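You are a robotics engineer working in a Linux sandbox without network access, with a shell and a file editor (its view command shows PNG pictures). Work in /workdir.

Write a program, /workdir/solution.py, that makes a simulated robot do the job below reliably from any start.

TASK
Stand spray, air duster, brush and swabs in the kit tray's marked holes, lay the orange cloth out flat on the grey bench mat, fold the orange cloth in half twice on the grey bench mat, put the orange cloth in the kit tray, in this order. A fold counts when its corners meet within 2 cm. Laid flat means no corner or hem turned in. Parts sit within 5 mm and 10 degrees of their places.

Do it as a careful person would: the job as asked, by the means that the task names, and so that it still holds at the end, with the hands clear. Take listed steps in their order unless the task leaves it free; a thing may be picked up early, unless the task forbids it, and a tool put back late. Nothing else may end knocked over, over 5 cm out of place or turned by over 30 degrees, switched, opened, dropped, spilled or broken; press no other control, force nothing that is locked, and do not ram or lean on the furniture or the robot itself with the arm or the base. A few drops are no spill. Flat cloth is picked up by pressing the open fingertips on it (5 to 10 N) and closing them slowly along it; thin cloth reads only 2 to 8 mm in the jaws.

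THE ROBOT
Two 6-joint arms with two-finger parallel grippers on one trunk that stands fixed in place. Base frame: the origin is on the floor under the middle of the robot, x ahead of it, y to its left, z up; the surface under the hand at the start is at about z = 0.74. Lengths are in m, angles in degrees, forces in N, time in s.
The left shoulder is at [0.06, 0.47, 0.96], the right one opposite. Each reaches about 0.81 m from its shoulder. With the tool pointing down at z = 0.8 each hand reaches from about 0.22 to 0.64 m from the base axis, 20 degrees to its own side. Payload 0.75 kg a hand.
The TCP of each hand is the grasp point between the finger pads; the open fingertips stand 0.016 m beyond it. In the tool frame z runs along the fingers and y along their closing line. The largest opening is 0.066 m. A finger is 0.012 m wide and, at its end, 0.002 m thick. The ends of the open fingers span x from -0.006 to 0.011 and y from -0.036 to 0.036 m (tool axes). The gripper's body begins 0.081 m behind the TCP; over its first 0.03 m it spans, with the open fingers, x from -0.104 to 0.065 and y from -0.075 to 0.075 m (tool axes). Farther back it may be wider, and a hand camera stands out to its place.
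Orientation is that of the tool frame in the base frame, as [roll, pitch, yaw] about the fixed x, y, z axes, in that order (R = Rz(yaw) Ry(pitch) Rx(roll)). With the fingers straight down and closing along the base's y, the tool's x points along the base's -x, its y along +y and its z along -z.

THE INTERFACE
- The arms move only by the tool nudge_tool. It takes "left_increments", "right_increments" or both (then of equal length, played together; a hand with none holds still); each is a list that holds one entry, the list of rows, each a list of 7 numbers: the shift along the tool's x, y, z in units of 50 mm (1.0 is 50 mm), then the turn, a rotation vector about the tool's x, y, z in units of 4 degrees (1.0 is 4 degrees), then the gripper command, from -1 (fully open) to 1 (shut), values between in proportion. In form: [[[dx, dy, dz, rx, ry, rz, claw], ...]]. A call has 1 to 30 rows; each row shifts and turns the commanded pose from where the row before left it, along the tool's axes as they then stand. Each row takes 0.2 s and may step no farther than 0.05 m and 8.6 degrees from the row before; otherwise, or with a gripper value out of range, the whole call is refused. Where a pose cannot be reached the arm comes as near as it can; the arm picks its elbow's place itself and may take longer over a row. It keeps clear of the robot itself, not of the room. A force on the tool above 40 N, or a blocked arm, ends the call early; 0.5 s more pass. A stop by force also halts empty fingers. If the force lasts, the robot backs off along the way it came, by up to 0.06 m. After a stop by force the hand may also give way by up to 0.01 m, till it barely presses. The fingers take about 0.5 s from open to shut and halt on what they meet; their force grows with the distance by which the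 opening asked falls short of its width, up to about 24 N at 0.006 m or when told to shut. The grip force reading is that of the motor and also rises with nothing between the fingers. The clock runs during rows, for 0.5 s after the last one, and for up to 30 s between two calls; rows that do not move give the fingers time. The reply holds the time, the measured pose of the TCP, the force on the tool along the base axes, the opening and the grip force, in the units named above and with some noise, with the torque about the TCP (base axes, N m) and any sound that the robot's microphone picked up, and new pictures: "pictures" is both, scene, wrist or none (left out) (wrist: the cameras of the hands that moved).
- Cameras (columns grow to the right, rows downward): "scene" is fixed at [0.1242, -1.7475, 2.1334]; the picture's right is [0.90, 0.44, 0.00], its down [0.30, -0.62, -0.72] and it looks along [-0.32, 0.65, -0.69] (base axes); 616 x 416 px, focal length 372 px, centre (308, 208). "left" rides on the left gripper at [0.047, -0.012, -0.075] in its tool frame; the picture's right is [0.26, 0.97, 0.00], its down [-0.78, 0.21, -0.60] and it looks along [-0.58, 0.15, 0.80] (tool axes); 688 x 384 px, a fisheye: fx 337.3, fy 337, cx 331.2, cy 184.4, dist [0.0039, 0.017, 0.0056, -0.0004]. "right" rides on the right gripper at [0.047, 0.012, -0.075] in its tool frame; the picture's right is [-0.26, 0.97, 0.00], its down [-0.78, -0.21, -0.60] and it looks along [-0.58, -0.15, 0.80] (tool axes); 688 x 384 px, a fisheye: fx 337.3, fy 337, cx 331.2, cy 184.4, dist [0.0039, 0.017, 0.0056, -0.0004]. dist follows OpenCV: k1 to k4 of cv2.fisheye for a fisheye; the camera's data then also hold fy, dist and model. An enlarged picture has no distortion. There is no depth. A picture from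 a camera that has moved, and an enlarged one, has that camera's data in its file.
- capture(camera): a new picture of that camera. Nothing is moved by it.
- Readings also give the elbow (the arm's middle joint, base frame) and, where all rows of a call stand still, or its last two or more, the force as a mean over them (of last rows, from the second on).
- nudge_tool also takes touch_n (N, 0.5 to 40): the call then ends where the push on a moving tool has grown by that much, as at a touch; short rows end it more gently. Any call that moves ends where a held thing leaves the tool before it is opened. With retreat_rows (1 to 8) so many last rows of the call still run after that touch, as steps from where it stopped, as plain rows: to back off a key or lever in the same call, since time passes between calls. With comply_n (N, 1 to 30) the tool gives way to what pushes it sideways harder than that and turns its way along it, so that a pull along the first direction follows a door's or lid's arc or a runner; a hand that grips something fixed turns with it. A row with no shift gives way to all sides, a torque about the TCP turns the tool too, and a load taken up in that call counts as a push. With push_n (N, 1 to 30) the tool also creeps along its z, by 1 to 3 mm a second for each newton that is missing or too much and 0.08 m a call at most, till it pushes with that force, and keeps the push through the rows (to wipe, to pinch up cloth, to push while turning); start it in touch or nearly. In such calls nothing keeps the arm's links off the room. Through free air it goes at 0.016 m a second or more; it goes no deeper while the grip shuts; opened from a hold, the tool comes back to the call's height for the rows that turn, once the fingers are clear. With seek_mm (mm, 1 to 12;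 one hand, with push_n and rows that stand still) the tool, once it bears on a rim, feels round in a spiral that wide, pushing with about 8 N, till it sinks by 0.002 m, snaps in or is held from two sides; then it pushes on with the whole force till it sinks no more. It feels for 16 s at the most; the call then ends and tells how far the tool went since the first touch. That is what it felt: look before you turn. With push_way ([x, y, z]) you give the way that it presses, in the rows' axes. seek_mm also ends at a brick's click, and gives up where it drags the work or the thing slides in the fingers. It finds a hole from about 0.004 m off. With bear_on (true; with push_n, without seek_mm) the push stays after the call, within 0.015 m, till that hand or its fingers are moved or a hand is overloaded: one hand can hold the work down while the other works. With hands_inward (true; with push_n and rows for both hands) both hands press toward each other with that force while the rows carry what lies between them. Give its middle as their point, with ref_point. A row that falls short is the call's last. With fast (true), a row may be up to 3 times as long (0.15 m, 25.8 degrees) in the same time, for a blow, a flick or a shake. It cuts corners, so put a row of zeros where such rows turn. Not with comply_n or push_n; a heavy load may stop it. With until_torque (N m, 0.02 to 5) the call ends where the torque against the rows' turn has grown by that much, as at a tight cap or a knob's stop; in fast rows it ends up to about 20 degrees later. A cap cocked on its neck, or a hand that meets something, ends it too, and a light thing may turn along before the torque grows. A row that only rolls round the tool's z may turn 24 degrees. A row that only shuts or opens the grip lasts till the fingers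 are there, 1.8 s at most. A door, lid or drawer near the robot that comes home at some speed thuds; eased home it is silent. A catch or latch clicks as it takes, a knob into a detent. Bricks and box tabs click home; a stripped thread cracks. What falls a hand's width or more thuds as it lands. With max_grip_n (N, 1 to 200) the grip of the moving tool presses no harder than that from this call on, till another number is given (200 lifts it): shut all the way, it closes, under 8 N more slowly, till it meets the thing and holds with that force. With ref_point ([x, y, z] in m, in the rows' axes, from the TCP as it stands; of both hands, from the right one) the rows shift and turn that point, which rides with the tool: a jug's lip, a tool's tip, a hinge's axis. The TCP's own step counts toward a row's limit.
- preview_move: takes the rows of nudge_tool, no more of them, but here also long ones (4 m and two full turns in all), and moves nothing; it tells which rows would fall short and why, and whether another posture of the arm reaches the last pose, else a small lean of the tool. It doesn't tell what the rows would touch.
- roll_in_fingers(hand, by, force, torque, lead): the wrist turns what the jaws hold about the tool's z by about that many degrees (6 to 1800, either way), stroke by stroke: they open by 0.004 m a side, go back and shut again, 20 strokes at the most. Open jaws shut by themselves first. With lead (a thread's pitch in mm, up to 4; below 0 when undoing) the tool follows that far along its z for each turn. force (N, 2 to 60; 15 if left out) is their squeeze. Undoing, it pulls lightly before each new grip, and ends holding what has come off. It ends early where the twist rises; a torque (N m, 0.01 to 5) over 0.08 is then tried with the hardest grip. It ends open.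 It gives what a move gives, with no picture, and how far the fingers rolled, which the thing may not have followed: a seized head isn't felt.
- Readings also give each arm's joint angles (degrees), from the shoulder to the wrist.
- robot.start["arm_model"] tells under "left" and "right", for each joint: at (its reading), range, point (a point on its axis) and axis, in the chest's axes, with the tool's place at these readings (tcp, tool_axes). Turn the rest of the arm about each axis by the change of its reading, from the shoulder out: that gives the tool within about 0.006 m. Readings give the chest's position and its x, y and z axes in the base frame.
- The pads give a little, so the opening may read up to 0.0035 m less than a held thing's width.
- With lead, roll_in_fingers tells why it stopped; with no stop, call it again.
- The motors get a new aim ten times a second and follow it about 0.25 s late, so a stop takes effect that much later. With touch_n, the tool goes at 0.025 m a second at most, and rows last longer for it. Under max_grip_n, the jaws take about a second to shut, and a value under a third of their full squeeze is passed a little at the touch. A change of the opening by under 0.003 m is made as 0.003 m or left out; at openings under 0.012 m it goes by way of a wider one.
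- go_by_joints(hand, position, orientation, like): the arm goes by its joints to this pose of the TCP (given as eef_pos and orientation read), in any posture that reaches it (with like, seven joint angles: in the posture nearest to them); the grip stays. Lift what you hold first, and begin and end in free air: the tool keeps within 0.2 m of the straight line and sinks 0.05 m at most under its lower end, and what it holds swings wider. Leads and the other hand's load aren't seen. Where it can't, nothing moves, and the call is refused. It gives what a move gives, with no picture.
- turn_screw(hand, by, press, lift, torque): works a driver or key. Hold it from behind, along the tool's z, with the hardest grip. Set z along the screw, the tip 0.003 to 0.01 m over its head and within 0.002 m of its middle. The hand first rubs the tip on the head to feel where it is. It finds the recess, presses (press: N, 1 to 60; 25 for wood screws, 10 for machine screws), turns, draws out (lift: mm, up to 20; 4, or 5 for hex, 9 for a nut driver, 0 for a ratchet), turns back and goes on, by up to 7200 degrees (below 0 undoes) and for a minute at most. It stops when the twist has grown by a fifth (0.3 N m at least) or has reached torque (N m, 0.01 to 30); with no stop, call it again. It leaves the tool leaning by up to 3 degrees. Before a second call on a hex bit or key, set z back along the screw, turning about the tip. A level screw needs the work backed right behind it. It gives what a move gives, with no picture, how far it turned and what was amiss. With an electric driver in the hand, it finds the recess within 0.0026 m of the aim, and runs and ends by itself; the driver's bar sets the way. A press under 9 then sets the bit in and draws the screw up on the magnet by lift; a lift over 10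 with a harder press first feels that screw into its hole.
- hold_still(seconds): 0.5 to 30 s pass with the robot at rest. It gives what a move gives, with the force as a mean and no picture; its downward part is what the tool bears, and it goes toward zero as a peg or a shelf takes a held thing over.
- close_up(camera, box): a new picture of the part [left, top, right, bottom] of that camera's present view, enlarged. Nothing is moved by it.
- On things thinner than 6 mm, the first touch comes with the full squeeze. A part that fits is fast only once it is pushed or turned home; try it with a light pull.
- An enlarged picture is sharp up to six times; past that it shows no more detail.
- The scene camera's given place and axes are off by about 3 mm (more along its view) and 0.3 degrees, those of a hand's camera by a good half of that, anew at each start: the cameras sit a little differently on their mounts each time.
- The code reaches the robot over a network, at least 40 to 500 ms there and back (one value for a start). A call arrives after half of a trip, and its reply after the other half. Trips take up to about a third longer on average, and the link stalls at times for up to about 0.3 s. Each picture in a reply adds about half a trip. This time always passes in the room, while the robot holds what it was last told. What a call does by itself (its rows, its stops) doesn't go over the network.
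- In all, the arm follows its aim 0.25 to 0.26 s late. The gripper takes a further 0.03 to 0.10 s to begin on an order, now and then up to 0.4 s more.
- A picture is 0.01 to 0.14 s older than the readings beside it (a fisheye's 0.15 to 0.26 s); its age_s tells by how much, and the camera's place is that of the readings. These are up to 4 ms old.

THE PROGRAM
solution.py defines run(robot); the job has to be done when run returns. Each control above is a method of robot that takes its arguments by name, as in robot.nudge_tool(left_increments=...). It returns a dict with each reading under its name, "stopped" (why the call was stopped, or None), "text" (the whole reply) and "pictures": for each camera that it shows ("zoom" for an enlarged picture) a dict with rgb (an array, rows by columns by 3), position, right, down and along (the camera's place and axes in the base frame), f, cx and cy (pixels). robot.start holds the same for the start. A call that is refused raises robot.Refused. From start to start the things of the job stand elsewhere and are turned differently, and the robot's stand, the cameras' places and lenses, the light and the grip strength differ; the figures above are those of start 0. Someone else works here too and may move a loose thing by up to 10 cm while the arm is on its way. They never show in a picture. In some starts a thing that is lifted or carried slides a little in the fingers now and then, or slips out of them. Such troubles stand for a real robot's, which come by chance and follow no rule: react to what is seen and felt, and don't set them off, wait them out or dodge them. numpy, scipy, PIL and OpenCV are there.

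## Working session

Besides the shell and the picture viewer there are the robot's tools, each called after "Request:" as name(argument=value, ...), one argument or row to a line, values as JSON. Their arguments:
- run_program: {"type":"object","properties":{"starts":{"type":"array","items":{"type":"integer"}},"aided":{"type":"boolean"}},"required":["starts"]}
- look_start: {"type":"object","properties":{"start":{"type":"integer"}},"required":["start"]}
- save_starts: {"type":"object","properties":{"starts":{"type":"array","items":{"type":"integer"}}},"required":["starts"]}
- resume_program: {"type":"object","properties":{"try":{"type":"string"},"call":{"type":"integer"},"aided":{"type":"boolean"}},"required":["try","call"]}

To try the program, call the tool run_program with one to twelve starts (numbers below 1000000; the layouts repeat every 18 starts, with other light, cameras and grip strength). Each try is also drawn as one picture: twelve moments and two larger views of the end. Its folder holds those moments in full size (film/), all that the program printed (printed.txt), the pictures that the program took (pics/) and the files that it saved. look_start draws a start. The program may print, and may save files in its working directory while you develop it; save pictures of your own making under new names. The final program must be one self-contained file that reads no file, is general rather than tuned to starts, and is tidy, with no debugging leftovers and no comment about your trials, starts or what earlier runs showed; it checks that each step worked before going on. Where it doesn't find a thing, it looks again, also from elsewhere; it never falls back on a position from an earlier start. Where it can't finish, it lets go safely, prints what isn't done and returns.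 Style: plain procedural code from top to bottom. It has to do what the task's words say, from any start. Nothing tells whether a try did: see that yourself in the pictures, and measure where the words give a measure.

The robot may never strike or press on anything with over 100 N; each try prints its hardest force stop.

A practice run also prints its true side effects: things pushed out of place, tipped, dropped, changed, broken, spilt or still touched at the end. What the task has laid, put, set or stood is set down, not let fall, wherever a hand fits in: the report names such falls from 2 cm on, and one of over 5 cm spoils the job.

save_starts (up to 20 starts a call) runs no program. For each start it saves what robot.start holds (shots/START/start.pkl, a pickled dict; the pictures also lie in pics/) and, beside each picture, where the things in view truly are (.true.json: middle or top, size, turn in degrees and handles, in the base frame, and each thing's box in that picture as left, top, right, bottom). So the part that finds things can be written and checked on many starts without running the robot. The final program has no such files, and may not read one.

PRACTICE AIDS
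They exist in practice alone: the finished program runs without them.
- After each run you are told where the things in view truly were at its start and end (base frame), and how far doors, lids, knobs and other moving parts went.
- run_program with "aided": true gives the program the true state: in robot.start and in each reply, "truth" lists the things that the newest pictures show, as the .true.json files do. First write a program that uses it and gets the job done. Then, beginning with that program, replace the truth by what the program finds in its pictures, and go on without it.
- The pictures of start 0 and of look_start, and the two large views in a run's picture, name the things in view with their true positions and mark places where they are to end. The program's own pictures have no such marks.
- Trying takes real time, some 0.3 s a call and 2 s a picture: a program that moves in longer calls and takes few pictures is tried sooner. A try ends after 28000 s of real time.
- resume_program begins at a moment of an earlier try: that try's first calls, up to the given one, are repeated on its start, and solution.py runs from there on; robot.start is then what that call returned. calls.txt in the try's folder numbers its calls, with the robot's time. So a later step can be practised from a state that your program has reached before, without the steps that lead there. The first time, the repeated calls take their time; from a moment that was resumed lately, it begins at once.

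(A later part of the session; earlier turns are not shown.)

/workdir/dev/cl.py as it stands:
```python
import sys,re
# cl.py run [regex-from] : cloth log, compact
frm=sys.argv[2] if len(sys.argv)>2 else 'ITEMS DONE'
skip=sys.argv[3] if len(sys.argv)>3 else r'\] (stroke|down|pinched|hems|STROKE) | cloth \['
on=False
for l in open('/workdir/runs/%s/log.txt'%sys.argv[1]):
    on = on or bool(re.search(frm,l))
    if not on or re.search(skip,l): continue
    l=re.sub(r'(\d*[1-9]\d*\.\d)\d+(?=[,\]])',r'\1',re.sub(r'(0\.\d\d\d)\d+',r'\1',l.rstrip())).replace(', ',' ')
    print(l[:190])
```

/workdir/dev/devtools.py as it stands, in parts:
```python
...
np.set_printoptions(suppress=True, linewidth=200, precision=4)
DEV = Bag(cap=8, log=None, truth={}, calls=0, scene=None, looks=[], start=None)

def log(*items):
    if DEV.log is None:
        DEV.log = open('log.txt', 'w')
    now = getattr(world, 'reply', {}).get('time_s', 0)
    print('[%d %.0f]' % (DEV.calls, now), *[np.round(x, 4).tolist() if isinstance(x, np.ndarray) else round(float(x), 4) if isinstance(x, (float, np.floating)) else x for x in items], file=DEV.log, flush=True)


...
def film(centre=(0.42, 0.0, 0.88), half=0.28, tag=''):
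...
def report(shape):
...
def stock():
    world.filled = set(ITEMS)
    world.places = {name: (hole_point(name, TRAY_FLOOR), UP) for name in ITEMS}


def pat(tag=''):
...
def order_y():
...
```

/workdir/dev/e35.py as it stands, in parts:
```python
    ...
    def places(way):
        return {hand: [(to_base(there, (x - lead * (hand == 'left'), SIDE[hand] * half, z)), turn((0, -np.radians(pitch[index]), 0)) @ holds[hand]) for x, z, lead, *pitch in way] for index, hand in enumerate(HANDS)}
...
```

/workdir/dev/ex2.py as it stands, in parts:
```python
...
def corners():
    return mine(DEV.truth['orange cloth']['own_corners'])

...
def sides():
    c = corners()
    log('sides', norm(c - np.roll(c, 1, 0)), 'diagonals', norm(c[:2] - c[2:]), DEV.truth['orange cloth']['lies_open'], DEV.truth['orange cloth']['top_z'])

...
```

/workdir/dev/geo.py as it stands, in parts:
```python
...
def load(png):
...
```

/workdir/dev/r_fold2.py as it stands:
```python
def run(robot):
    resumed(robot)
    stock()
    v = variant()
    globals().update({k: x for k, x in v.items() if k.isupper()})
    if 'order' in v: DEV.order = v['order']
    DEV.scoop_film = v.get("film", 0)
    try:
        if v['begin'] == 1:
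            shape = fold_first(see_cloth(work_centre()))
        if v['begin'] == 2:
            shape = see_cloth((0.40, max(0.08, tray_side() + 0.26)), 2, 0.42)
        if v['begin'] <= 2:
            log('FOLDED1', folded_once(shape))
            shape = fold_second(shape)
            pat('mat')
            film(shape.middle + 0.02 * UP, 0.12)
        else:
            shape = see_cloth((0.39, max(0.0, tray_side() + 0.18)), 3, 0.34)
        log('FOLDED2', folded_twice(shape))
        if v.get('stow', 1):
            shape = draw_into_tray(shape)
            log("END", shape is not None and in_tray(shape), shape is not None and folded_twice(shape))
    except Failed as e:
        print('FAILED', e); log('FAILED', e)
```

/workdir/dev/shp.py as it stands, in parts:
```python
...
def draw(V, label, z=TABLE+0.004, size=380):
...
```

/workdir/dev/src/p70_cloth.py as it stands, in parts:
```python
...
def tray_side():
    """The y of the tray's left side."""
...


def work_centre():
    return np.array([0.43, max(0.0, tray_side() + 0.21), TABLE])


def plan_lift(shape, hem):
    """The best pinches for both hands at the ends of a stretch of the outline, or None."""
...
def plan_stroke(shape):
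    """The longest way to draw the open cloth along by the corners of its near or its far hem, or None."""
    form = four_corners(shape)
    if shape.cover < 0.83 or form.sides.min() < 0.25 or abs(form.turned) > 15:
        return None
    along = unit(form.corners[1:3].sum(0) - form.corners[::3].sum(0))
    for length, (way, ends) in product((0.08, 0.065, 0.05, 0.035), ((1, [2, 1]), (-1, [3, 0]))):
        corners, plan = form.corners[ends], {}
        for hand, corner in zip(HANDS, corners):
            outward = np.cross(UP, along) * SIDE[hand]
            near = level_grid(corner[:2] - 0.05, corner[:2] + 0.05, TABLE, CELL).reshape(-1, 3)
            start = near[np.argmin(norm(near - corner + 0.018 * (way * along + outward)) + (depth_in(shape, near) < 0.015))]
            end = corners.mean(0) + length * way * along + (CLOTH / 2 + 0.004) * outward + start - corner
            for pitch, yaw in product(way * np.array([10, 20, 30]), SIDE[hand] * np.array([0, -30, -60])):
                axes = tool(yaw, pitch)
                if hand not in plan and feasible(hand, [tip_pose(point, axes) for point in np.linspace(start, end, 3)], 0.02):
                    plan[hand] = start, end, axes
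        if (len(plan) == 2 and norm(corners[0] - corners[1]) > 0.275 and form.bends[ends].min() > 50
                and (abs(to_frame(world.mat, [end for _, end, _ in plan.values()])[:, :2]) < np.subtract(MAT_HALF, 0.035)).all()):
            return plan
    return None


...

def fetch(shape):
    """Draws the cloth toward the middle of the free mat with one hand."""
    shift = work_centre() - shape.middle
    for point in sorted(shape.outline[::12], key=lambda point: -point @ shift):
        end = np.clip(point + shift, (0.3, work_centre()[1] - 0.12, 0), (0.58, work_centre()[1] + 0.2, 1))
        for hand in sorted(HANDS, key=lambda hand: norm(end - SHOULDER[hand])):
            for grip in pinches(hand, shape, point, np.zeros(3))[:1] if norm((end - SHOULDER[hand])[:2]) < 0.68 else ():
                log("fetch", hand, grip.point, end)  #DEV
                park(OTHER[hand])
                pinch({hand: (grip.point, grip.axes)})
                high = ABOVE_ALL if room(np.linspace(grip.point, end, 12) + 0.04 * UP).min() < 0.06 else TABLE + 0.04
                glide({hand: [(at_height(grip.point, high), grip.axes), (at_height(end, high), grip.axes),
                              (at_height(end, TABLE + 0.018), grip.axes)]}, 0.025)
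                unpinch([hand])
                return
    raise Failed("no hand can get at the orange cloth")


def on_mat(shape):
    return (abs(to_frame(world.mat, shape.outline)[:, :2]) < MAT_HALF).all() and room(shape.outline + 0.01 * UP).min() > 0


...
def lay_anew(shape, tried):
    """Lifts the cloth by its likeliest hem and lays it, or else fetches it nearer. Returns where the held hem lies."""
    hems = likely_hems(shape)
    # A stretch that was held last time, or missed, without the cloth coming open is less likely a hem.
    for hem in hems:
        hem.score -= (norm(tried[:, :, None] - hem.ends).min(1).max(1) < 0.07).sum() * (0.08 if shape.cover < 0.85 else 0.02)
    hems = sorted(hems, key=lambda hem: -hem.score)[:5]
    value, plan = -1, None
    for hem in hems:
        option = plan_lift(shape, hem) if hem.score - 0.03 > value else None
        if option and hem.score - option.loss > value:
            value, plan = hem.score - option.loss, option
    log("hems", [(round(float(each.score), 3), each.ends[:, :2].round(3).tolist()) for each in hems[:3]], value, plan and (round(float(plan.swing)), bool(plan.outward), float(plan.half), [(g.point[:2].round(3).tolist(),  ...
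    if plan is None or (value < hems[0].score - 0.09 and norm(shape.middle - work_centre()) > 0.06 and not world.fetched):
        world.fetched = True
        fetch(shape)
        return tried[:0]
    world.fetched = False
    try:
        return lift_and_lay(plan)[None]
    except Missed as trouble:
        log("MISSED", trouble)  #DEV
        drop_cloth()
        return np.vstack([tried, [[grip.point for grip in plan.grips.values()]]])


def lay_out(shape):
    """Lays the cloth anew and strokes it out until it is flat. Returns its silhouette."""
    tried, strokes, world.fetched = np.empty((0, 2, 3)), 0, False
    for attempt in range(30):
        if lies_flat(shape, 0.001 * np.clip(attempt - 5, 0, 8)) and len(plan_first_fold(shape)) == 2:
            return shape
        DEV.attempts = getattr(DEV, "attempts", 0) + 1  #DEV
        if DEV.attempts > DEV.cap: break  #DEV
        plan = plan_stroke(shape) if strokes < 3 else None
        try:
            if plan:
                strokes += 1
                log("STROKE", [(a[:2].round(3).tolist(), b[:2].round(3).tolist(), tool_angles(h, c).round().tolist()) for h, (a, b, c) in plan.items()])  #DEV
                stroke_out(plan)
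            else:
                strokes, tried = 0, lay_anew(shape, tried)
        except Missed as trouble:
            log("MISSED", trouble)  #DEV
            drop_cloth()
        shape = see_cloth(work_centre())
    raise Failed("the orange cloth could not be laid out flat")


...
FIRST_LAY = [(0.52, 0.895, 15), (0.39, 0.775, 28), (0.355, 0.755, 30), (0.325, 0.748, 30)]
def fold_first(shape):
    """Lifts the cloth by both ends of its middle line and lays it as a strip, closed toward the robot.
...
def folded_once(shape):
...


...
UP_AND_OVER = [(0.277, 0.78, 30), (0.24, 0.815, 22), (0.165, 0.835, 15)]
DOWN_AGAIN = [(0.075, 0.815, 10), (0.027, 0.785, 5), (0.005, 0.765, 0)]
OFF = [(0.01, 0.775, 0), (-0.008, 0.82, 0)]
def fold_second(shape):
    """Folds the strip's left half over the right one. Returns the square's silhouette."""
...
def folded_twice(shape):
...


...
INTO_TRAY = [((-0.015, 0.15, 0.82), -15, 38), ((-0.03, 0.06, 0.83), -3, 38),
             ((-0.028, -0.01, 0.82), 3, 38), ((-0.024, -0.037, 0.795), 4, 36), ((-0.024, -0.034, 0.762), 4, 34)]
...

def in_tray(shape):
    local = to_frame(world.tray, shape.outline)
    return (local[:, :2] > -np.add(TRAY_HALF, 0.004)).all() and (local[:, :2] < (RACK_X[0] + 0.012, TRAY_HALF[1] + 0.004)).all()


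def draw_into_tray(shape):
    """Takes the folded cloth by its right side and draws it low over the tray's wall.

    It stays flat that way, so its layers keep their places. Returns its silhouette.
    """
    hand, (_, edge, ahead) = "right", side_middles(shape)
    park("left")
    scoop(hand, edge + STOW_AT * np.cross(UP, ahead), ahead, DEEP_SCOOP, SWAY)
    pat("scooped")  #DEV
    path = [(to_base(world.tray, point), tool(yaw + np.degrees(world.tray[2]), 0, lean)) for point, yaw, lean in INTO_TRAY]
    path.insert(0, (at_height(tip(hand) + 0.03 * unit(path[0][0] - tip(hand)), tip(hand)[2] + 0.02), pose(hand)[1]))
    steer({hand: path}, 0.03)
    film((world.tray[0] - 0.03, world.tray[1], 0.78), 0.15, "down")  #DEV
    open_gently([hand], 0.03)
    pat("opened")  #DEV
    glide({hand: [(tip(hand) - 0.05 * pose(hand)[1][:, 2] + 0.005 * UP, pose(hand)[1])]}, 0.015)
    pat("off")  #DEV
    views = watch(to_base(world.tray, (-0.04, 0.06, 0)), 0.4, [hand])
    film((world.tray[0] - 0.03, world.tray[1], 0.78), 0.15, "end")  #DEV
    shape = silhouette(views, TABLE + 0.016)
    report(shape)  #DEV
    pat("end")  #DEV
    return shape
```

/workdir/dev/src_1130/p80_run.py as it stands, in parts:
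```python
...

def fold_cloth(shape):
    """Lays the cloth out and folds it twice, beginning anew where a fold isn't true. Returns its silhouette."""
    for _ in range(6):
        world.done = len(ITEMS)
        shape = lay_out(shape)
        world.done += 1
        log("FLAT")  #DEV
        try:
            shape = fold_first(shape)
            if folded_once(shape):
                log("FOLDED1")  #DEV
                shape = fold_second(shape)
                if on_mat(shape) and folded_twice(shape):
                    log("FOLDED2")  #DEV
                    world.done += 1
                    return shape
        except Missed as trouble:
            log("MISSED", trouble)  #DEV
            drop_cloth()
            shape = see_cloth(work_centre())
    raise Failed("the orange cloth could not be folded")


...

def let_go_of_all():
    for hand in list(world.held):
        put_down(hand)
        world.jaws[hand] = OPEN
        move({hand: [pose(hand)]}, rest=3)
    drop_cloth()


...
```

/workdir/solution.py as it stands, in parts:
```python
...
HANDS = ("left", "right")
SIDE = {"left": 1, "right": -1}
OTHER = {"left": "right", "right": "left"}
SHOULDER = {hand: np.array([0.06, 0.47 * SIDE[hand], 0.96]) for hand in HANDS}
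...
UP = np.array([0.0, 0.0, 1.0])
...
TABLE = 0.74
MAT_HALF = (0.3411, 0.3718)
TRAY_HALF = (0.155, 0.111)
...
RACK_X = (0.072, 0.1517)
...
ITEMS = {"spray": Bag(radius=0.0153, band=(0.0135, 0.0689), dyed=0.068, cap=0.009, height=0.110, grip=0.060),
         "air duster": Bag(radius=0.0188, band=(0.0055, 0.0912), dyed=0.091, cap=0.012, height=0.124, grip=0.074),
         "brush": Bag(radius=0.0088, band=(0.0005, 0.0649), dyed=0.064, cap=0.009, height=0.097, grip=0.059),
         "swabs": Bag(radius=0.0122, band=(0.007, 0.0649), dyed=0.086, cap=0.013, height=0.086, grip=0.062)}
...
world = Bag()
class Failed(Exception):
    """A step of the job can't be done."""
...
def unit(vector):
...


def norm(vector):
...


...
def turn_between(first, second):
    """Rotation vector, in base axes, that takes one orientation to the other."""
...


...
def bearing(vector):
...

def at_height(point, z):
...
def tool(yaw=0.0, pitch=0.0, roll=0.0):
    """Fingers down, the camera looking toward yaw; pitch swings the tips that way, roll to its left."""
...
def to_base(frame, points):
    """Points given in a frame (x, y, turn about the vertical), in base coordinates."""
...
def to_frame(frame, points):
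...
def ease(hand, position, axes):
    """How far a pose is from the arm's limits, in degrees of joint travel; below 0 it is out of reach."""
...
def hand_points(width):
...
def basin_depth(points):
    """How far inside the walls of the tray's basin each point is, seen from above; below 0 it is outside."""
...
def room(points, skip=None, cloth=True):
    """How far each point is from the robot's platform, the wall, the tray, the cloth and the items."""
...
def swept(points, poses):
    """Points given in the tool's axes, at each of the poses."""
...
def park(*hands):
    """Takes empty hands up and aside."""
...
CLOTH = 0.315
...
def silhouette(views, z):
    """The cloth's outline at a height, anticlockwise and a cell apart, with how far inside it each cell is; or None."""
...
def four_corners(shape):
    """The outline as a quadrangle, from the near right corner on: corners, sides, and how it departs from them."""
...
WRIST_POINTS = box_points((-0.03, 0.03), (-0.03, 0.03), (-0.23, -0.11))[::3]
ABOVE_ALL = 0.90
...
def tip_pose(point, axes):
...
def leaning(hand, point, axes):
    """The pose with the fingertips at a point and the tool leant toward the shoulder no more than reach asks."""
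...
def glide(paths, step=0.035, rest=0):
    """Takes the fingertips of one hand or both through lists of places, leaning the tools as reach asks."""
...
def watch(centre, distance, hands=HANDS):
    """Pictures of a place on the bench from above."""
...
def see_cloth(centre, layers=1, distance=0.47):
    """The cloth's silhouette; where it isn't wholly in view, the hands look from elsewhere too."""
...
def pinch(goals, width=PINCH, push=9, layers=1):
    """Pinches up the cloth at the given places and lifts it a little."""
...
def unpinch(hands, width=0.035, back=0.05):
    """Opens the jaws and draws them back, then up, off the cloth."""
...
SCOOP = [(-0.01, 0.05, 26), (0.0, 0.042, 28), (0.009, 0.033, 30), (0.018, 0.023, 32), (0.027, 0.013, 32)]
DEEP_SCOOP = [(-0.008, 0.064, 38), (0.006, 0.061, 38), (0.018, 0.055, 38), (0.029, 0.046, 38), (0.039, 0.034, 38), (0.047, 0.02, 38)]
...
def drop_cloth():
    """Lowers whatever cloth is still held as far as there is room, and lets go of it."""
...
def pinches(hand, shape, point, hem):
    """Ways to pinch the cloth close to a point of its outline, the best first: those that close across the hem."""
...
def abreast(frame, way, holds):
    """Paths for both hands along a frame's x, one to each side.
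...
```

```bash
cd /workdir; python3 - <<'E'
p='dev/src/p70_cloth.py'; s=open(p).read()
s=s.replace('return np.array([0.43, max(0.0, tray_side() + 0.21), TABLE])','return np.array([0.42, max(0.0, tray_side() + 0.23), TABLE])')
a=s.index('def fetch(shape):'); b=s.index('def on_mat(')
s=s[:a]+'''def draw(shape, point, end):
    """Draws a point of the cloth's outline to another place with one hand. Returns whether a hand could."""
    for hand in sorted(HANDS, key=lambda hand: norm(end - SHOULDER[hand])):
        for grip in pinches(hand, shape, point, np.zeros(3))[:1] if norm((end - SHOULDER[hand])[:2]) < 0.68 else ():
            log("fetch", hand, grip.point, end)  #DEV
            park(OTHER[hand])
            pinch({hand: (grip.point, grip.axes)})
            end = end + grip.point - point
            high = ABOVE_ALL if room(np.linspace(grip.point, end, 12) + 0.04 * UP).min() < 0.06 else TABLE + 0.04
            glide({hand: [(at_height(grip.point, high), grip.axes), (at_height(end, high), grip.axes),
                          (at_height(end, TABLE + 0.018), grip.axes)]}, 0.025)
            unpinch([hand])
            return True
    return False


def free_hem(shape, hems):
    """Draws one of these hems along by its end to where both hands can take it. Returns whether that was possible."""
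    for length, hem, way in product((0.03, 0.06, 0.09), hems, (1, -1)):
        first, last = hem.ends[::way]
        shift = length * unit(first - last)
        there = Bag(depth=shape.depth, origin=shape.origin + shift, middle=shape.middle + shift)
        end = first + shift + 0.02 * unit(shift)
        if (within_mat(end, 0.03) and room(end + 0.05 * UP) > 0.04 and plan_lift(there, Bag(ends=hem.ends + shift, length=hem.length))
                and draw(shape, first, end)):
            return True
    return False


def fetch(shape):
    """Draws the cloth toward the middle of the free mat. Returns whether a hand could get at it."""
    centre = work_centre()
    shift = centre - shape.middle
    return any(draw(shape, point, np.clip(point + shift, (0.3, centre[1] - 0.12, 0), (0.55, centre[1] + 0.2, 1)))
               for point in sorted(shape.outline[::12], key=lambda point: -point @ shift))


def within_mat(points, margin=0.0):
    return (abs(to_frame(world.mat, points)[..., :2]) < np.subtract(MAT_HALF, margin)).all()


'''+s[b:]
s=s.replace('return (abs(to_frame(world.mat, shape.outline)[:, :2]) < MAT_HALF).all() and room','return within_mat(shape.outline) and room')
s=s.replace('''
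                and (abs(to_frame(world.mat, [end for _, end, _ in plan.values()])[:, :2]) < np.subtract(MAT_HALF, 0.035)).all()):''','''
                and within_mat([end for _, end, _ in plan.values()], 0.035)):''')
a=s.index('    if plan is None or (value < hems[0].score'); b=s.index('    world.fetched = False\n    try:')
s=s[:a]+'''    if plan is None or (value < hems[0].score - 0.09 and not world.fetched):
        better = [hem for hem in hems if hem.score > max(value + 0.08, 0.27)]
        moved = not world.fetched and free_hem(shape, better)
        world.fetched = True
        if moved or ((plan is None or norm(shape.middle - work_centre()) > 0.06) and fetch(shape)):
            return tried[:0]
        if plan is None:
            raise Failed("no hand can get at the orange cloth")
'''+s[b:]
s=s.replace('''def lay_out(shape):
    """Lays the cloth anew and strokes it out until it is flat. Returns its silhouette."""
    tried, strokes, world.fetched = np.empty((0, 2, 3)), 0, False
''','''def lay_out(shape):
    """Lays the cloth anew and strokes it out until it is flat. Returns its silhouette."""
    # If the cloth lies folded already, its near side is no hem.
    tried, strokes, world.fetched = four_corners(shape).corners[None, ::3], 0, False
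''')
s=s.replace('''def in_tray(shape):
    local = to_frame(world.tray, shape.outline)
    return (local[:, :2] > -np.add(TRAY_HALF, 0.004)).all() and (local[:, :2] < (RACK_X[0] + 0.012, TRAY_HALF[1] + 0.004)).all()
''','''def stowed(shape):
    """Whether the cloth lies in the tray's basin, still folded."""
    return basin_depth(shape.outline).min() > -0.008 and 0.22 < shape.cover < 0.3 and four_corners(shape).sides.max() < 0.18
''')
a=s.index('    views = watch(to_base(world.tray, (-0.04, 0.06, 0))'); 
s=s[:a]+'''    views = watch(to_base(world.tray, (-0.04, 0.06, 0)), 0.4, [hand])
    film((world.tray[0] - 0.03, world.tray[1], 0.78), 0.15, "end")  #DEV
    shape = silhouette(views, TABLE + 0.016)
    report(shape)  #DEV
    pat("end")  #DEV
    return shape is not None and stowed(shape)


'''
s=s.replace("It stays flat that way, so its layers keep their places. Returns its silhouette.","It stays flat that way, so its layers keep their places. Returns whether it lies well.")
open(p,'w').write(s)
p='dev/src/p80_run.py'; s=open(p).read()
a=s.index('def fold_cloth('); b=s.index('def let_go_of_all')
s=s[:a]+'''def fold_and_stow(shape):
    """One go at folding the flat cloth twice and putting it in the tray. Returns whether all of that came out true."""
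    shape = fold_first(shape)
    log("FOLDED1", folded_once(shape))  #DEV
    order_y()  #DEV
    if not folded_once(shape):
        return False
    shape = fold_second(shape)
    pat("mat")  #DEV
    film(shape.middle + 0.02 * UP, 0.12, "square")  #DEV
    log("FOLDED2", on_mat(shape), folded_twice(shape))  #DEV
    if not (on_mat(shape) and folded_twice(shape)):
        return False
    world.done += 1
    return draw_into_tray(shape)


def put_cloth_away():
    world.heap = []
    park(*HANDS)
    for _ in range(6):
        world.done = len(ITEMS)
        shape = lay_out(see_cloth(work_centre()))
        world.done += 1
        log("FLAT")  #DEV
        try:
            if fold_and_stow(shape):
                log("END")  #DEV
                return
        except Missed as trouble:
            log("MISSED", trouble)  #DEV
            drop_cloth()
    raise Failed("the orange cloth did not keep its folds")


'''+s[b:]
open(p,'w').write(s)
E
sed -i 's/DEV = Bag(cap=8/DEV = Bag(cap=12/' dev/devtools.py
sed -i 's/            shape = draw_into_tray(shape)/            log("END", draw_into_tray(shape))/; /log("END", shape is not None/d' dev/r_fold2.py
python3 dev/build.py solution.py; python3 -m pyflakes solution.py 2>/dev/null | head
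cat > dev/t_reach.py <<'E'
from off import *
for st in (1,11,15,12,7,2):
    world.error, world.mat, world.tray, world.cast = pickle.load(open('/workdir/dev/cache/%d.pkl'%st,'rb')); world.heap=[]; stock()
    ts=tray_side(); yc=min(max(0.085, ts + 0.265), world.mat[1] + MAT_HALF[1] - 0.175)
    half=CLOTH/2-.011; holds = {hand: tool(-90 * SIDE[hand], 8) for hand in HANDS}
    P=abreast((0,yc,0),[(0.555,.935,half,15),(0.535,.935,half,15)]+[(x,z,half,p) for x,z,p in FIRST_LAY],holds)
    print(st,'ts %.3f yc %.3f'%(ts,yc))
    for h in HANDS:
        G=[leaning(h,*p) for p in P[h]]
        print('  lay',h,[round(ease(h,*g)) for g in G],'lean',[round(np.degrees(norm(turn_between(g[1],p[1])))) for g,p in zip(G,P[h])],'room',[round(1000*room(swept(np.vstack([hand_points(.03),WRIST_POINTS]),[g])).min()) for g in G])
    r=np.array([0,-1.,0]); end=np.array([.39,yc-CLOTH/2,TABLE])
    W=[(at_height(end-(b+m)*r,z),tool(bearing(-r)-90,0,-l)) for way,m in ((UP_AND_OVER,0),(DOWN_AGAIN,.015),(OFF,0)) for b,z,l in way]
    G=[leaning('left',*p) for p in W]
    print('  fold2',[round(ease('left',*g)) for g in G],'lean',[round(np.degrees(norm(turn_between(g[1],p[1])))) for g,p in zip(G,W)],'room',[round(1000*room(swept(np.vstack([hand_points(.03),WRIST_POINTS]),[g])).min()) for g in G])
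    for hand,edge,out,steps in (('left',end-CLOTH*r,-r,SCOOP),('right',end+[.017,-.01,0],r,DEEP_SCOOP)):
        G=[tip_pose(edge - under * out + (width / 2 + 0.001) * (np.sin(np.radians(lean)) * UP - np.cos(np.radians(lean)) * out), tool(bearing(out * SIDE[hand]) - 90, 0, -SIDE[hand] * lean)) for under, width, lean in steps]
        print('  scoop',hand,[round(ease(hand,*g)) for g in G],'room',[round(1000*room(swept(np.vstack([hand_points(s[1]),WRIST_POINTS]),[g])).min()) for g,s in zip(G,steps)])
    W=[(to_base(world.tray, point), tool(yaw + np.degrees(world.tray[2]), 0, lean)) for point, yaw, lean in INTO_TRAY]
    G=[leaning('right',*p) for p in W]
    print('  stow',[round(ease('right',*g)) for g in G],'lean',[round(np.degrees(norm(turn_between(g[1],p[1])))) for g,p in zip(G,W)],'room',[round(1000*room(swept(np.vstack([hand_points(.03),WRIST_POINTS]),[g])).min()) for g in G])
    g=leaning('right',at_height(end+.14*r,.95),tool(90,48)); print('  watch',round(ease('right',*g)),round(np.degrees(norm(turn_between(g[1],tool(90,48))))),round(1000*room(swept(np.vstack([hand_points(.066),WRIST_POINTS]),[g])).min()))
E
cd dev; python3 t_reach.py
```

```text
1 ts -0.176 yc 0.089
  lay left [21, 24, 28, 3, 3, 4] lean [0, 0, 0, 6, 2, 0] room [219, 239, 254, 93, 49, 20]
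  lay right [3, 3, 8, 17, 15, 15] lean [6, 2, 0, 0, 0, 0] room [156, 157, 128, 72, 50, 20]
  fold2 [21, 25, 29, 18, 5, 4, 4, 2] lean [0, 0, 0, 0, 0, 8, 10, 14] room [140, 146, 155, 149, 120, 102, 98, 96]
  scoop left [18, 18, 18, 19, 18] room [140, 140, 140, 140, 140]
  scoop right [18, 18, 18, 18, 17] room [12, 17, 23, 25, 26]
  stow [7, 22, 32, 30, 25] lean [0, 0, 0, 0, 0] room [37, 62, 65, 36, 11]
  watch 42 0 94
11 ts -0.079 yc 0.186
  lay left [26, 29, 33, 4, 2, 7] lean [0, 0, 0, 8, 0, 0] room [215, 235, 250, 80, 50, 20]
  lay right [3, 2, 4, 18, 20, 21] lean [24, 20, 16, 0, 0, 0] room [124, 128, 100, 72, 50, 20]
  fold2 [25, 26, 31, 30, 23, 17, 16, 11] lean [0, 0, 0, 0, 0, 0, 0, 0] room [140, 146, 155, 149, 117, 82, 77, 85]
  scoop left [21, 22, 23, 24, 23] room [140, 140, 140, 140, 140]
  scoop right [19, 18, 16, 15, 14] room [12, 17, 23, 25, 26]
  stow [3, 14, 23, 23, 19] lean [2, 0, 0, 0, 0] room [38, 62, 65, 36, 11]
  watch 34 0 91
15 ts -0.073 yc 0.192
  lay left [26, 29, 33, 2, 2, 8] lean [0, 0, 0, 8, 0, 0] room [268, 288, 265, 80, 50, 20]
  lay right [4, 4, 3, 17, 19, 20] lean [26, 22, 16, 0, 0, 0] room [119, 130, 111, 72, 50, 20]
  fold2 [26, 26, 31, 31, 24, 18, 17, 12] lean [0, 0, 0, 0, 0, 0, 0, 0] room [140, 146, 155, 149, 130, 98, 92, 94]
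  scoop left [22, 22, 23, 24, 24] room [140, 140, 140, 140, 140]
  scoop right [19, 17, 16, 14, 13] room [12, 17, 23, 25, 26]
  stow [7, 19, 27, 27, 23] lean [0, 0, 0, 0, 0] room [37, 62, 65, 36, 11]
  watch 33 0 114
12 ts -0.278 yc 0.051
  lay left [18, 21, 25, 3, 3, 5] lean [0, 0, 0, 2, 0, 0] room [275, 295, 265, 89, 50, 20]
  lay right [3, 8, 14, 12, 11, 12] lean [0, 0, 0, 0, 0, 0] room [199, 201, 176, 87, 50, 20]
  fold2 [19, 26, 25, 12, 2, 4, 3, 4] lean [0, 0, 0, 0, 6, 16, 18, 24] room [140, 146, 155, 149, 137, 127, 126, 129]
  scoop left [17, 17, 17, 17, 17] room [140, 140, 140, 140, 140]
  scoop right [19, 19, 18, 18, 18] room [60, 71, 79, 85, 89]
  stow [18, 34, 43, 42, 36] lean [0, 0, 0, 0, 0] room [37, 62, 65, 36, 11]
  watch 43 0 127
7 ts -0.184 yc 0.085
  lay left [21, 24, 28, 3, 3, 4] lean [0, 0, 0, 6, 2, 0] room [314, 297, 265, 93, 49, 20]
  lay right [4, 4, 9, 16, 15, 15] lean [6, 2, 0, 0, 0, 0] room [164, 167, 150, 74, 50, 20]
  fold2 [20, 25, 29, 18, 4, 3, 3, 4] lean [0, 0, 0, 0, 0, 8, 10, 16] room [140, 146, 155, 149, 133, 107, 101, 100]
  scoop left [17, 18, 18, 19, 18] room [140, 140, 140, 140, 140]
  scoop right [18, 18, 18, 18, 17] room [13, 20, 26, 29, 30]
  stow [16, 30, 38, 38, 33] lean [0, 0, 0, 0, 0] room [37, 62, 65, 36, 11]
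  watch 42 0 148
2 ts -0.230 yc 0.085
  lay left [21, 24, 28, 3, 3, 4] lean [0, 0, 0, 6, 2, 0] room [224, 244, 259, 93, 49, 20]
  lay right [4, 4, 9, 16, 15, 15] lean [6, 2, 0, 0, 0, 0] room [184, 188, 161, 87, 50, 20]
  fold2 [20, 25, 29, 18, 4, 3, 3, 4] lean [0, 0, 0, 0, 0, 8, 10, 16] room [140, 146, 155, 149, 142, 134, 133, 136]
  scoop left [17, 18, 18, 19, 18] room [140, 140, 140, 140, 140]
  scoop right [18, 18, 18, 18, 17] room [49, 59, 67, 73, 76]
  stow [10, 27, 36, 34, 28] lean [0, 0, 0, 0, 0] room [37, 62, 65, 36, 11]
  watch 42 0 103
```

Request:
run_program(
  starts=[0,11,7,12],
  aided=true,
)

```text
start 0: the program ran to its end; ended at 431 s after 333 calls; force stops 0; side effects: none; picture: runs/111_start0/film.png
truly, at the start (base frame, m): screen spray bottle middle [0.547, 0.112, 0.795], turned 65.0 degrees; air duster can middle [0.482, 0.249, 0.802], turned -32.0 degrees; keyboard brush middle [0.28, 0.198, 0.788], turned -90.0 degrees; swab tube middle [0.412, 0.275, 0.783], turned 47.0 degrees; orange cloth middle [0.438, -0.013, 0.761], its own corners [[0.341, 0.014, 0.764], [0.435, -0.032, 0.743], [0.41, -0.093, 0.793], [0.514, 0.125, 0.743]], 30% lying open; grey bench mat top [0.484, -0.048, 0.74], turned -90.0 degrees; kit tray top [0.315, -0.29, 0.744], turned -90.0 degrees; kit tray middle [0.355, -0.29, 0.757], turned -90.0 degrees
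truly, at the end (base frame, m): screen spray bottle middle [0.471, -0.212, 0.799], turned 34.0 degrees; air duster can middle [0.472, -0.267, 0.806], turned -134.0 degrees; keyboard brush middle [0.469, -0.324, 0.792], turned -101.0 degrees; swab tube middle [0.47, -0.37, 0.787], turned 8.0 degrees; orange cloth middle [0.434, 0.092, 0.747], its own corners [[0.495, 0.248, 0.743], [0.512, -0.06, 0.743], [0.514, -0.065, 0.747], [0.504, 0.25, 0.745]], 51% lying open; grey bench mat top [0.484, -0.048, 0.74], turned -90.0 degrees; kit tray top [0.315, -0.29, 0.744], turned -90.0 degrees; kit tray middle [0.355, -0.29, 0.757], turned -90.0 degrees; key cap middle [0.355, -0.527, 0.757], turned -90.0 degrees; key cap middle [0.315, -0.527, 0.757], turned -90.0 degrees; key cap middle [0.395, -0.527, 0.757], turned -90.0 degrees; key cap middle [0.275, -0.527, 0.757], turned 0.0 degrees; key cap middle [0.435, -0.527, 0.757], turned -90.0 degrees; key cap middle [0.355, -0.565, 0.757], turned 0.0 degrees; key cap middle [0.315, -0.565, 0.757], turned -90.0 degrees; key cap middle [0.395, -0.565, 0.757], turned -90.0 degrees
Stopped because give rows for one hand, or as many for the one as for the other. Not done: fold it twice; put it in the kit tray.

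start 11: the program ran to its end; ended at 584 s after 414 calls; force stops 0; side effects: none; picture: runs/111_start11/film.png
truly, at the start (base frame, m): screen spray bottle middle [0.29, 0.302, 0.795], turned -54.0 degrees; air duster can middle [0.367, 0.264, 0.802], turned 29.0 degrees; keyboard brush middle [0.23, 0.274, 0.788], turned -114.0 degrees; swab tube middle [0.468, 0.357, 0.783], turned -91.0 degrees; orange cloth middle [0.372, 0.11, 0.762], its own corners [[0.272, 0.152, 0.75], [0.363, 0.085, 0.743], [0.35, 0.027, 0.777], [0.44, 0.232, 0.742]], 30% lying open; grey bench mat top [0.484, 0.052, 0.74], turned -90.0 degrees; kit tray top [0.315, -0.19, 0.744], turned -90.0 degrees; kit tray middle [0.355, -0.19, 0.757], turned -90.0 degrees; key cap middle [0.355, -0.427, 0.757], turned -90.0 degrees
truly, at the end (base frame, m): screen spray bottle middle [0.471, -0.112, 0.799], turned 146.0 degrees; air duster can middle [0.472, -0.166, 0.806], turned -148.0 degrees; keyboard brush middle [0.472, -0.222, 0.792], turned 172.0 degrees; swab tube middle [0.472, -0.269, 0.787], turned -178.0 degrees; orange cloth middle [0.456, 0.183, 0.749], its own corners [[0.505, 0.341, 0.743], [0.5, 0.027, 0.745], [0.53, 0.029, 0.743], [0.513, 0.341, 0.743]], 39% lying open; grey bench mat top [0.484, 0.052, 0.74], turned -90.0 degrees; kit tray top [0.315, -0.19, 0.744], turned -90.0 degrees; key cap middle [0.355, -0.427, 0.757], turned -90.0 degrees; key cap middle [0.315, -0.427, 0.757], turned -90.0 degrees; key cap middle [0.395, -0.427, 0.757], turned -90.0 degrees; kit tray middle [0.355, -0.19, 0.757], turned -90.0 degrees; key cap middle [0.275, -0.427, 0.757], turned 0.0 degrees; key cap middle [0.435, -0.427, 0.757], turned -90.0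 degrees; key cap middle [0.355, -0.465, 0.757], turned 0.0 degrees; key cap middle [0.315, -0.465, 0.757], turned -90.0 degrees; key cap middle [0.395, -0.465, 0.757], turned -90.0 degrees
Stopped because give rows for one hand, or as many for the one as for the other. Not done: fold it twice; put it in the kit tray.

start 7: the program ran to its end; ended at 596 s after 425 calls; force stops 0; side effects: none; picture: runs/111_start7/film.png
truly, at the start (base frame, m): screen spray bottle middle [0.363, 0.187, 0.795], turned -124.0 degrees; air duster can middle [0.335, 0.271, 0.802], turned -105.0 degrees; keyboard brush middle [0.296, 0.125, 0.788], turned -62.0 degrees; swab tube middle [0.485, 0.272, 0.783], turned -114.0 degrees; orange cloth middle [0.461, -0.021, 0.76], its own corners [[0.362, -0.011, 0.766], [0.455, -0.037, 0.743], [0.509, -0.158, 0.743], [0.508, 0.126, 0.743]], 35% lying open; grey bench mat top [0.584, -0.048, 0.74], turned -90.0 degrees; kit tray top [0.415, -0.29, 0.744], turned -90.0 degrees; kit tray middle [0.455, -0.29, 0.757], turned -90.0 degrees
truly, at the end (base frame, m): screen spray bottle middle [0.571, -0.212, 0.799], turned -166.0 degrees; air duster can middle [0.571, -0.268, 0.806], turned -49.0 degrees; keyboard brush middle [0.571, -0.323, 0.792], turned -55.0 degrees; swab tube middle [0.571, -0.37, 0.787], turned -154.0 degrees; orange cloth middle [0.409, -0.299, 0.759], its own corners [[0.478, -0.372, 0.767], [0.481, -0.358, 0.747], [0.478, -0.38, 0.747], [0.478, -0.389, 0.754]], 26% lying open; grey bench mat top [0.584, -0.048, 0.74], turned -90.0 degrees; kit tray top [0.415, -0.29, 0.744], turned -90.0 degrees; kit tray middle [0.455, -0.29, 0.757], turned -90.0 degrees; key cap middle [0.375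, -0.527, 0.757], turned 0.0 degrees; key cap middle [0.415, -0.527, 0.757], turned -90.0 degrees; key cap middle [0.455, -0.527, 0.757], turned -90.0 degrees; key cap middle [0.375, -0.565, 0.757], turned -90.0 degrees; key cap middle [0.415, -0.565, 0.757], turned -90.0 degrees; key cap middle [0.495, -0.527, 0.757], turned -90.0 degrees; key cap middle [0.455, -0.565, 0.757], turned 0.0 degrees; key cap middle [0.375, -0.603, 0.757], turned -90.0 degrees

start 12: the program ran to its end; ended at 597 s after 396 calls; force stops 1, the hardest at 40 N; side effects: none; picture: runs/111_start12/film.png
truly, at the start (base frame, m): screen spray bottle middle [0.428, 0.122, 0.795], turned -157.0 degrees; air duster can middle [0.564, 0.149, 0.802], turned 89.0 degrees; keyboard brush middle [0.396, 0.191, 0.788], turned -76.0 degrees; swab tube middle [0.319, 0.071, 0.783], turned 22.0 degrees; orange cloth middle [0.421, -0.092, 0.76], its own corners [[0.321, -0.07, 0.767], [0.424, -0.109, 0.743], [0.498, -0.231, 0.743], [0.48, 0.042, 0.743]], 36% lying open; grey bench mat top [0.534, -0.148, 0.74], turned -90.0 degrees; kit tray top [0.365, -0.39, 0.744], turned -90.0 degrees; kit tray middle [0.405, -0.39, 0.757], turned -90.0 degrees
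truly, at the end (base frame, m): screen spray bottle middle [0.521, -0.313, 0.799], turned -140.0 degrees; air duster can middle [0.521, -0.366, 0.806], turned 4.0 degrees; keyboard brush middle [0.522, -0.422, 0.792], turned 40.0 degrees; swab tube middle [0.521, -0.468, 0.787], turned 34.0 degrees; orange cloth middle [0.36, -0.409, 0.759], its own corners [[0.432, -0.479, 0.769], [0.413, -0.494, 0.747], [0.415, -0.5, 0.771], [0.426, -0.496, 0.774]], 25% lying open; grey bench mat top [0.534, -0.148, 0.74], turned -90.0 degrees; kit tray top [0.365, -0.39, 0.744], turned -90.0 degrees; kit tray middle [0.405, -0.39, 0.757], turned -90.0 degrees; key cap middle [0.325, -0.627, 0.757], turned 0.0 degrees; key cap middle [0.365, -0.627, 0.757], turned -90.0 degrees; key cap middle [0.405, -0.627, 0.757], turned -90.0 degrees
```

```bash
cd /workdir; cat > dev/sum.sh <<'E'
# per-run summary of the cloth part
for r in "$@"; do for d in /workdir/runs/$r; do n=$(basename $d); echo "== $n"; python3 /workdir/dev/cl.py $n "ITEMS DONE|FAILED" '\] (stroke|down|pinched|hems|carried|scoop|ends|PAT (steer|opened|off|scooped)|TEXT) | cloth \[|left the tool' | awk '/FLAT/{f=1} /SEEN/&&!f{printf "%s ", $5; next} /TRUE/&&!f{next} /STROKE/{printf "S "; next} /fetch/{printf "F "; next} {print}' | grep -v "TRUE" | sed 's/tips .*//' | cut -c1-150; done; done
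E
sh dev/sum.sh "111_*"
```

```text
== 111_start0
[235 278] ITEMS DONE
0.30 0.72 0.93 S 0.99 S 1.03 [303 391] FLAT
[328 423] FAILED give rows for one hand or as many for the one as for the other
== 111_start11
[270 336] ITEMS DONE
0.29 0.72 0.86 0.74 0.92 S 0.92 S 0.98 [381 540] FLAT
[409 576] FAILED give rows for one hand or as many for the one as for the other
== 111_start12
[217 296] ITEMS DONE
0.35 0.97 S 1.02 [262 385] FLAT
[292 441] SEEN cover 0.52 mid [392 57] sides [154 317 155 317] diag [349 356] bends [75 71 67 79] dent 1 bulge 6 turn 0
[292 441] FOLDED1 True
[292 441] STRIP upper-lower right [1 4 6] left [3 4 5] ORDER [1 2 3 0]
[292 441] STRIP upper-lower right [1 4 6] left [3 4 5] ORDER [1 2 3 0]
[310 465] SEEN cover 0.52 mid [391 55] sides [153 317 152 317] diag [347 357] bends [66 70 71 78] dent 1 bulge 5 turn -1
[310 465] STRIP upper-lower right [1 2 6] left [4 1 6] ORDER [1 2 3 0]
[321 480] STOP stopped in row 3 (left hand): the force on the tool passed its limit at 40 N (the readings are from after the stop); the commanded pose
[326 488] scooped 0.004 [5.2 -30.6 6.8]
[334 496] flap [13.0 13.0 12.0 12.0 12.0 12.0 14.0 15.0 17.0 19.0 21.0 22.0]
[352 528] SEEN cover 0.27 mid [393 -30] sides [154 153 157 154] diag [221 217] bends [57 69 66 64] dent 2 bulge 11 turn 1
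[352 528] PAT mat K [468 -102 753] x [-5 -4 8 2] y [-6 -5 -1 12] z [3 9 16 24] SPREAD 19 0.27 0.772 
[353 528] FOLDED2 True True
[370 560] scooped 0.012 [7.6 54.6 7.7]
[395 594] SEEN cover 0.27 mid [366 -407] sides [151 159 156 152] diag [204 232] bends [63 85 54 63] dent 3 bulge 10 turn -4
[395 594] PAT end K [424 -491 765] x [-8 -6 5 10] y [-2 -8 -4 13] z [7 31 34 29] SPREAD 27 0.25 0.782 
[395 594] END
== 111_start7
[247 319] ITEMS DONE
0.34 0.86 S 1.02 [295 403] FLAT
[325 456] SEEN cover 0.51 mid [396 86] sides [149 319 142 314] diag [347 349] bends [70 73 74 80] dent 2 bulge 9 turn 0
[325 456] FOLDED1 True
[325 456] STRIP upper-lower right [1 0 6] left [1 2 6] ORDER [1 2 3 0]
[325 456] STRIP upper-lower right [1 0 6] left [1 2 6] ORDER [1 2 3 0]
[345 480] SEEN cover 0.50 mid [396 83] sides [148 318 141 313] diag [344 350] bends [78 73 72 85] dent 1 bulge 10 turn 0
[345 480] STRIP upper-lower right [2 -2 5] left [2 -1 5] ORDER [1 2 3 0]
[357 500] scooped 0.007 [-4.0 -35.2 5.5]
[365 508] flap [28.0 28.0 28.0 28.0 28.0 28.0 30.0 30.0 30.0 30.0 30.0 29.0]
[384 538] SEEN cover 0.27 mid [396 -5] sides [159 159 159 147] diag [222 219] bends [79 81 72 61] dent 2 bulge 8 turn -3
[384 538] PAT mat K [464 -82 754] x [1 4 0 -5] y [4 2 -10 3] z [3 8 20 25] SPREAD 14 0.27 0.773 
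[385 538] FOLDED2 True True
[401 566] scooped 0.013 [11.3 52.4 5.6]
[424 594] SEEN cover 0.28 mid [414 -303] sides [145 177 159 150] diag [222 223] bends [73 62 67 64] dent 3 bulge 9 turn 0
[424 594] PAT end K [477 -383 754] x [2 -1 -1 -1] y [17 -5 -14 3] z [7 7 14 27] SPREAD 31 0.26 0.781 
[424 594] END
```

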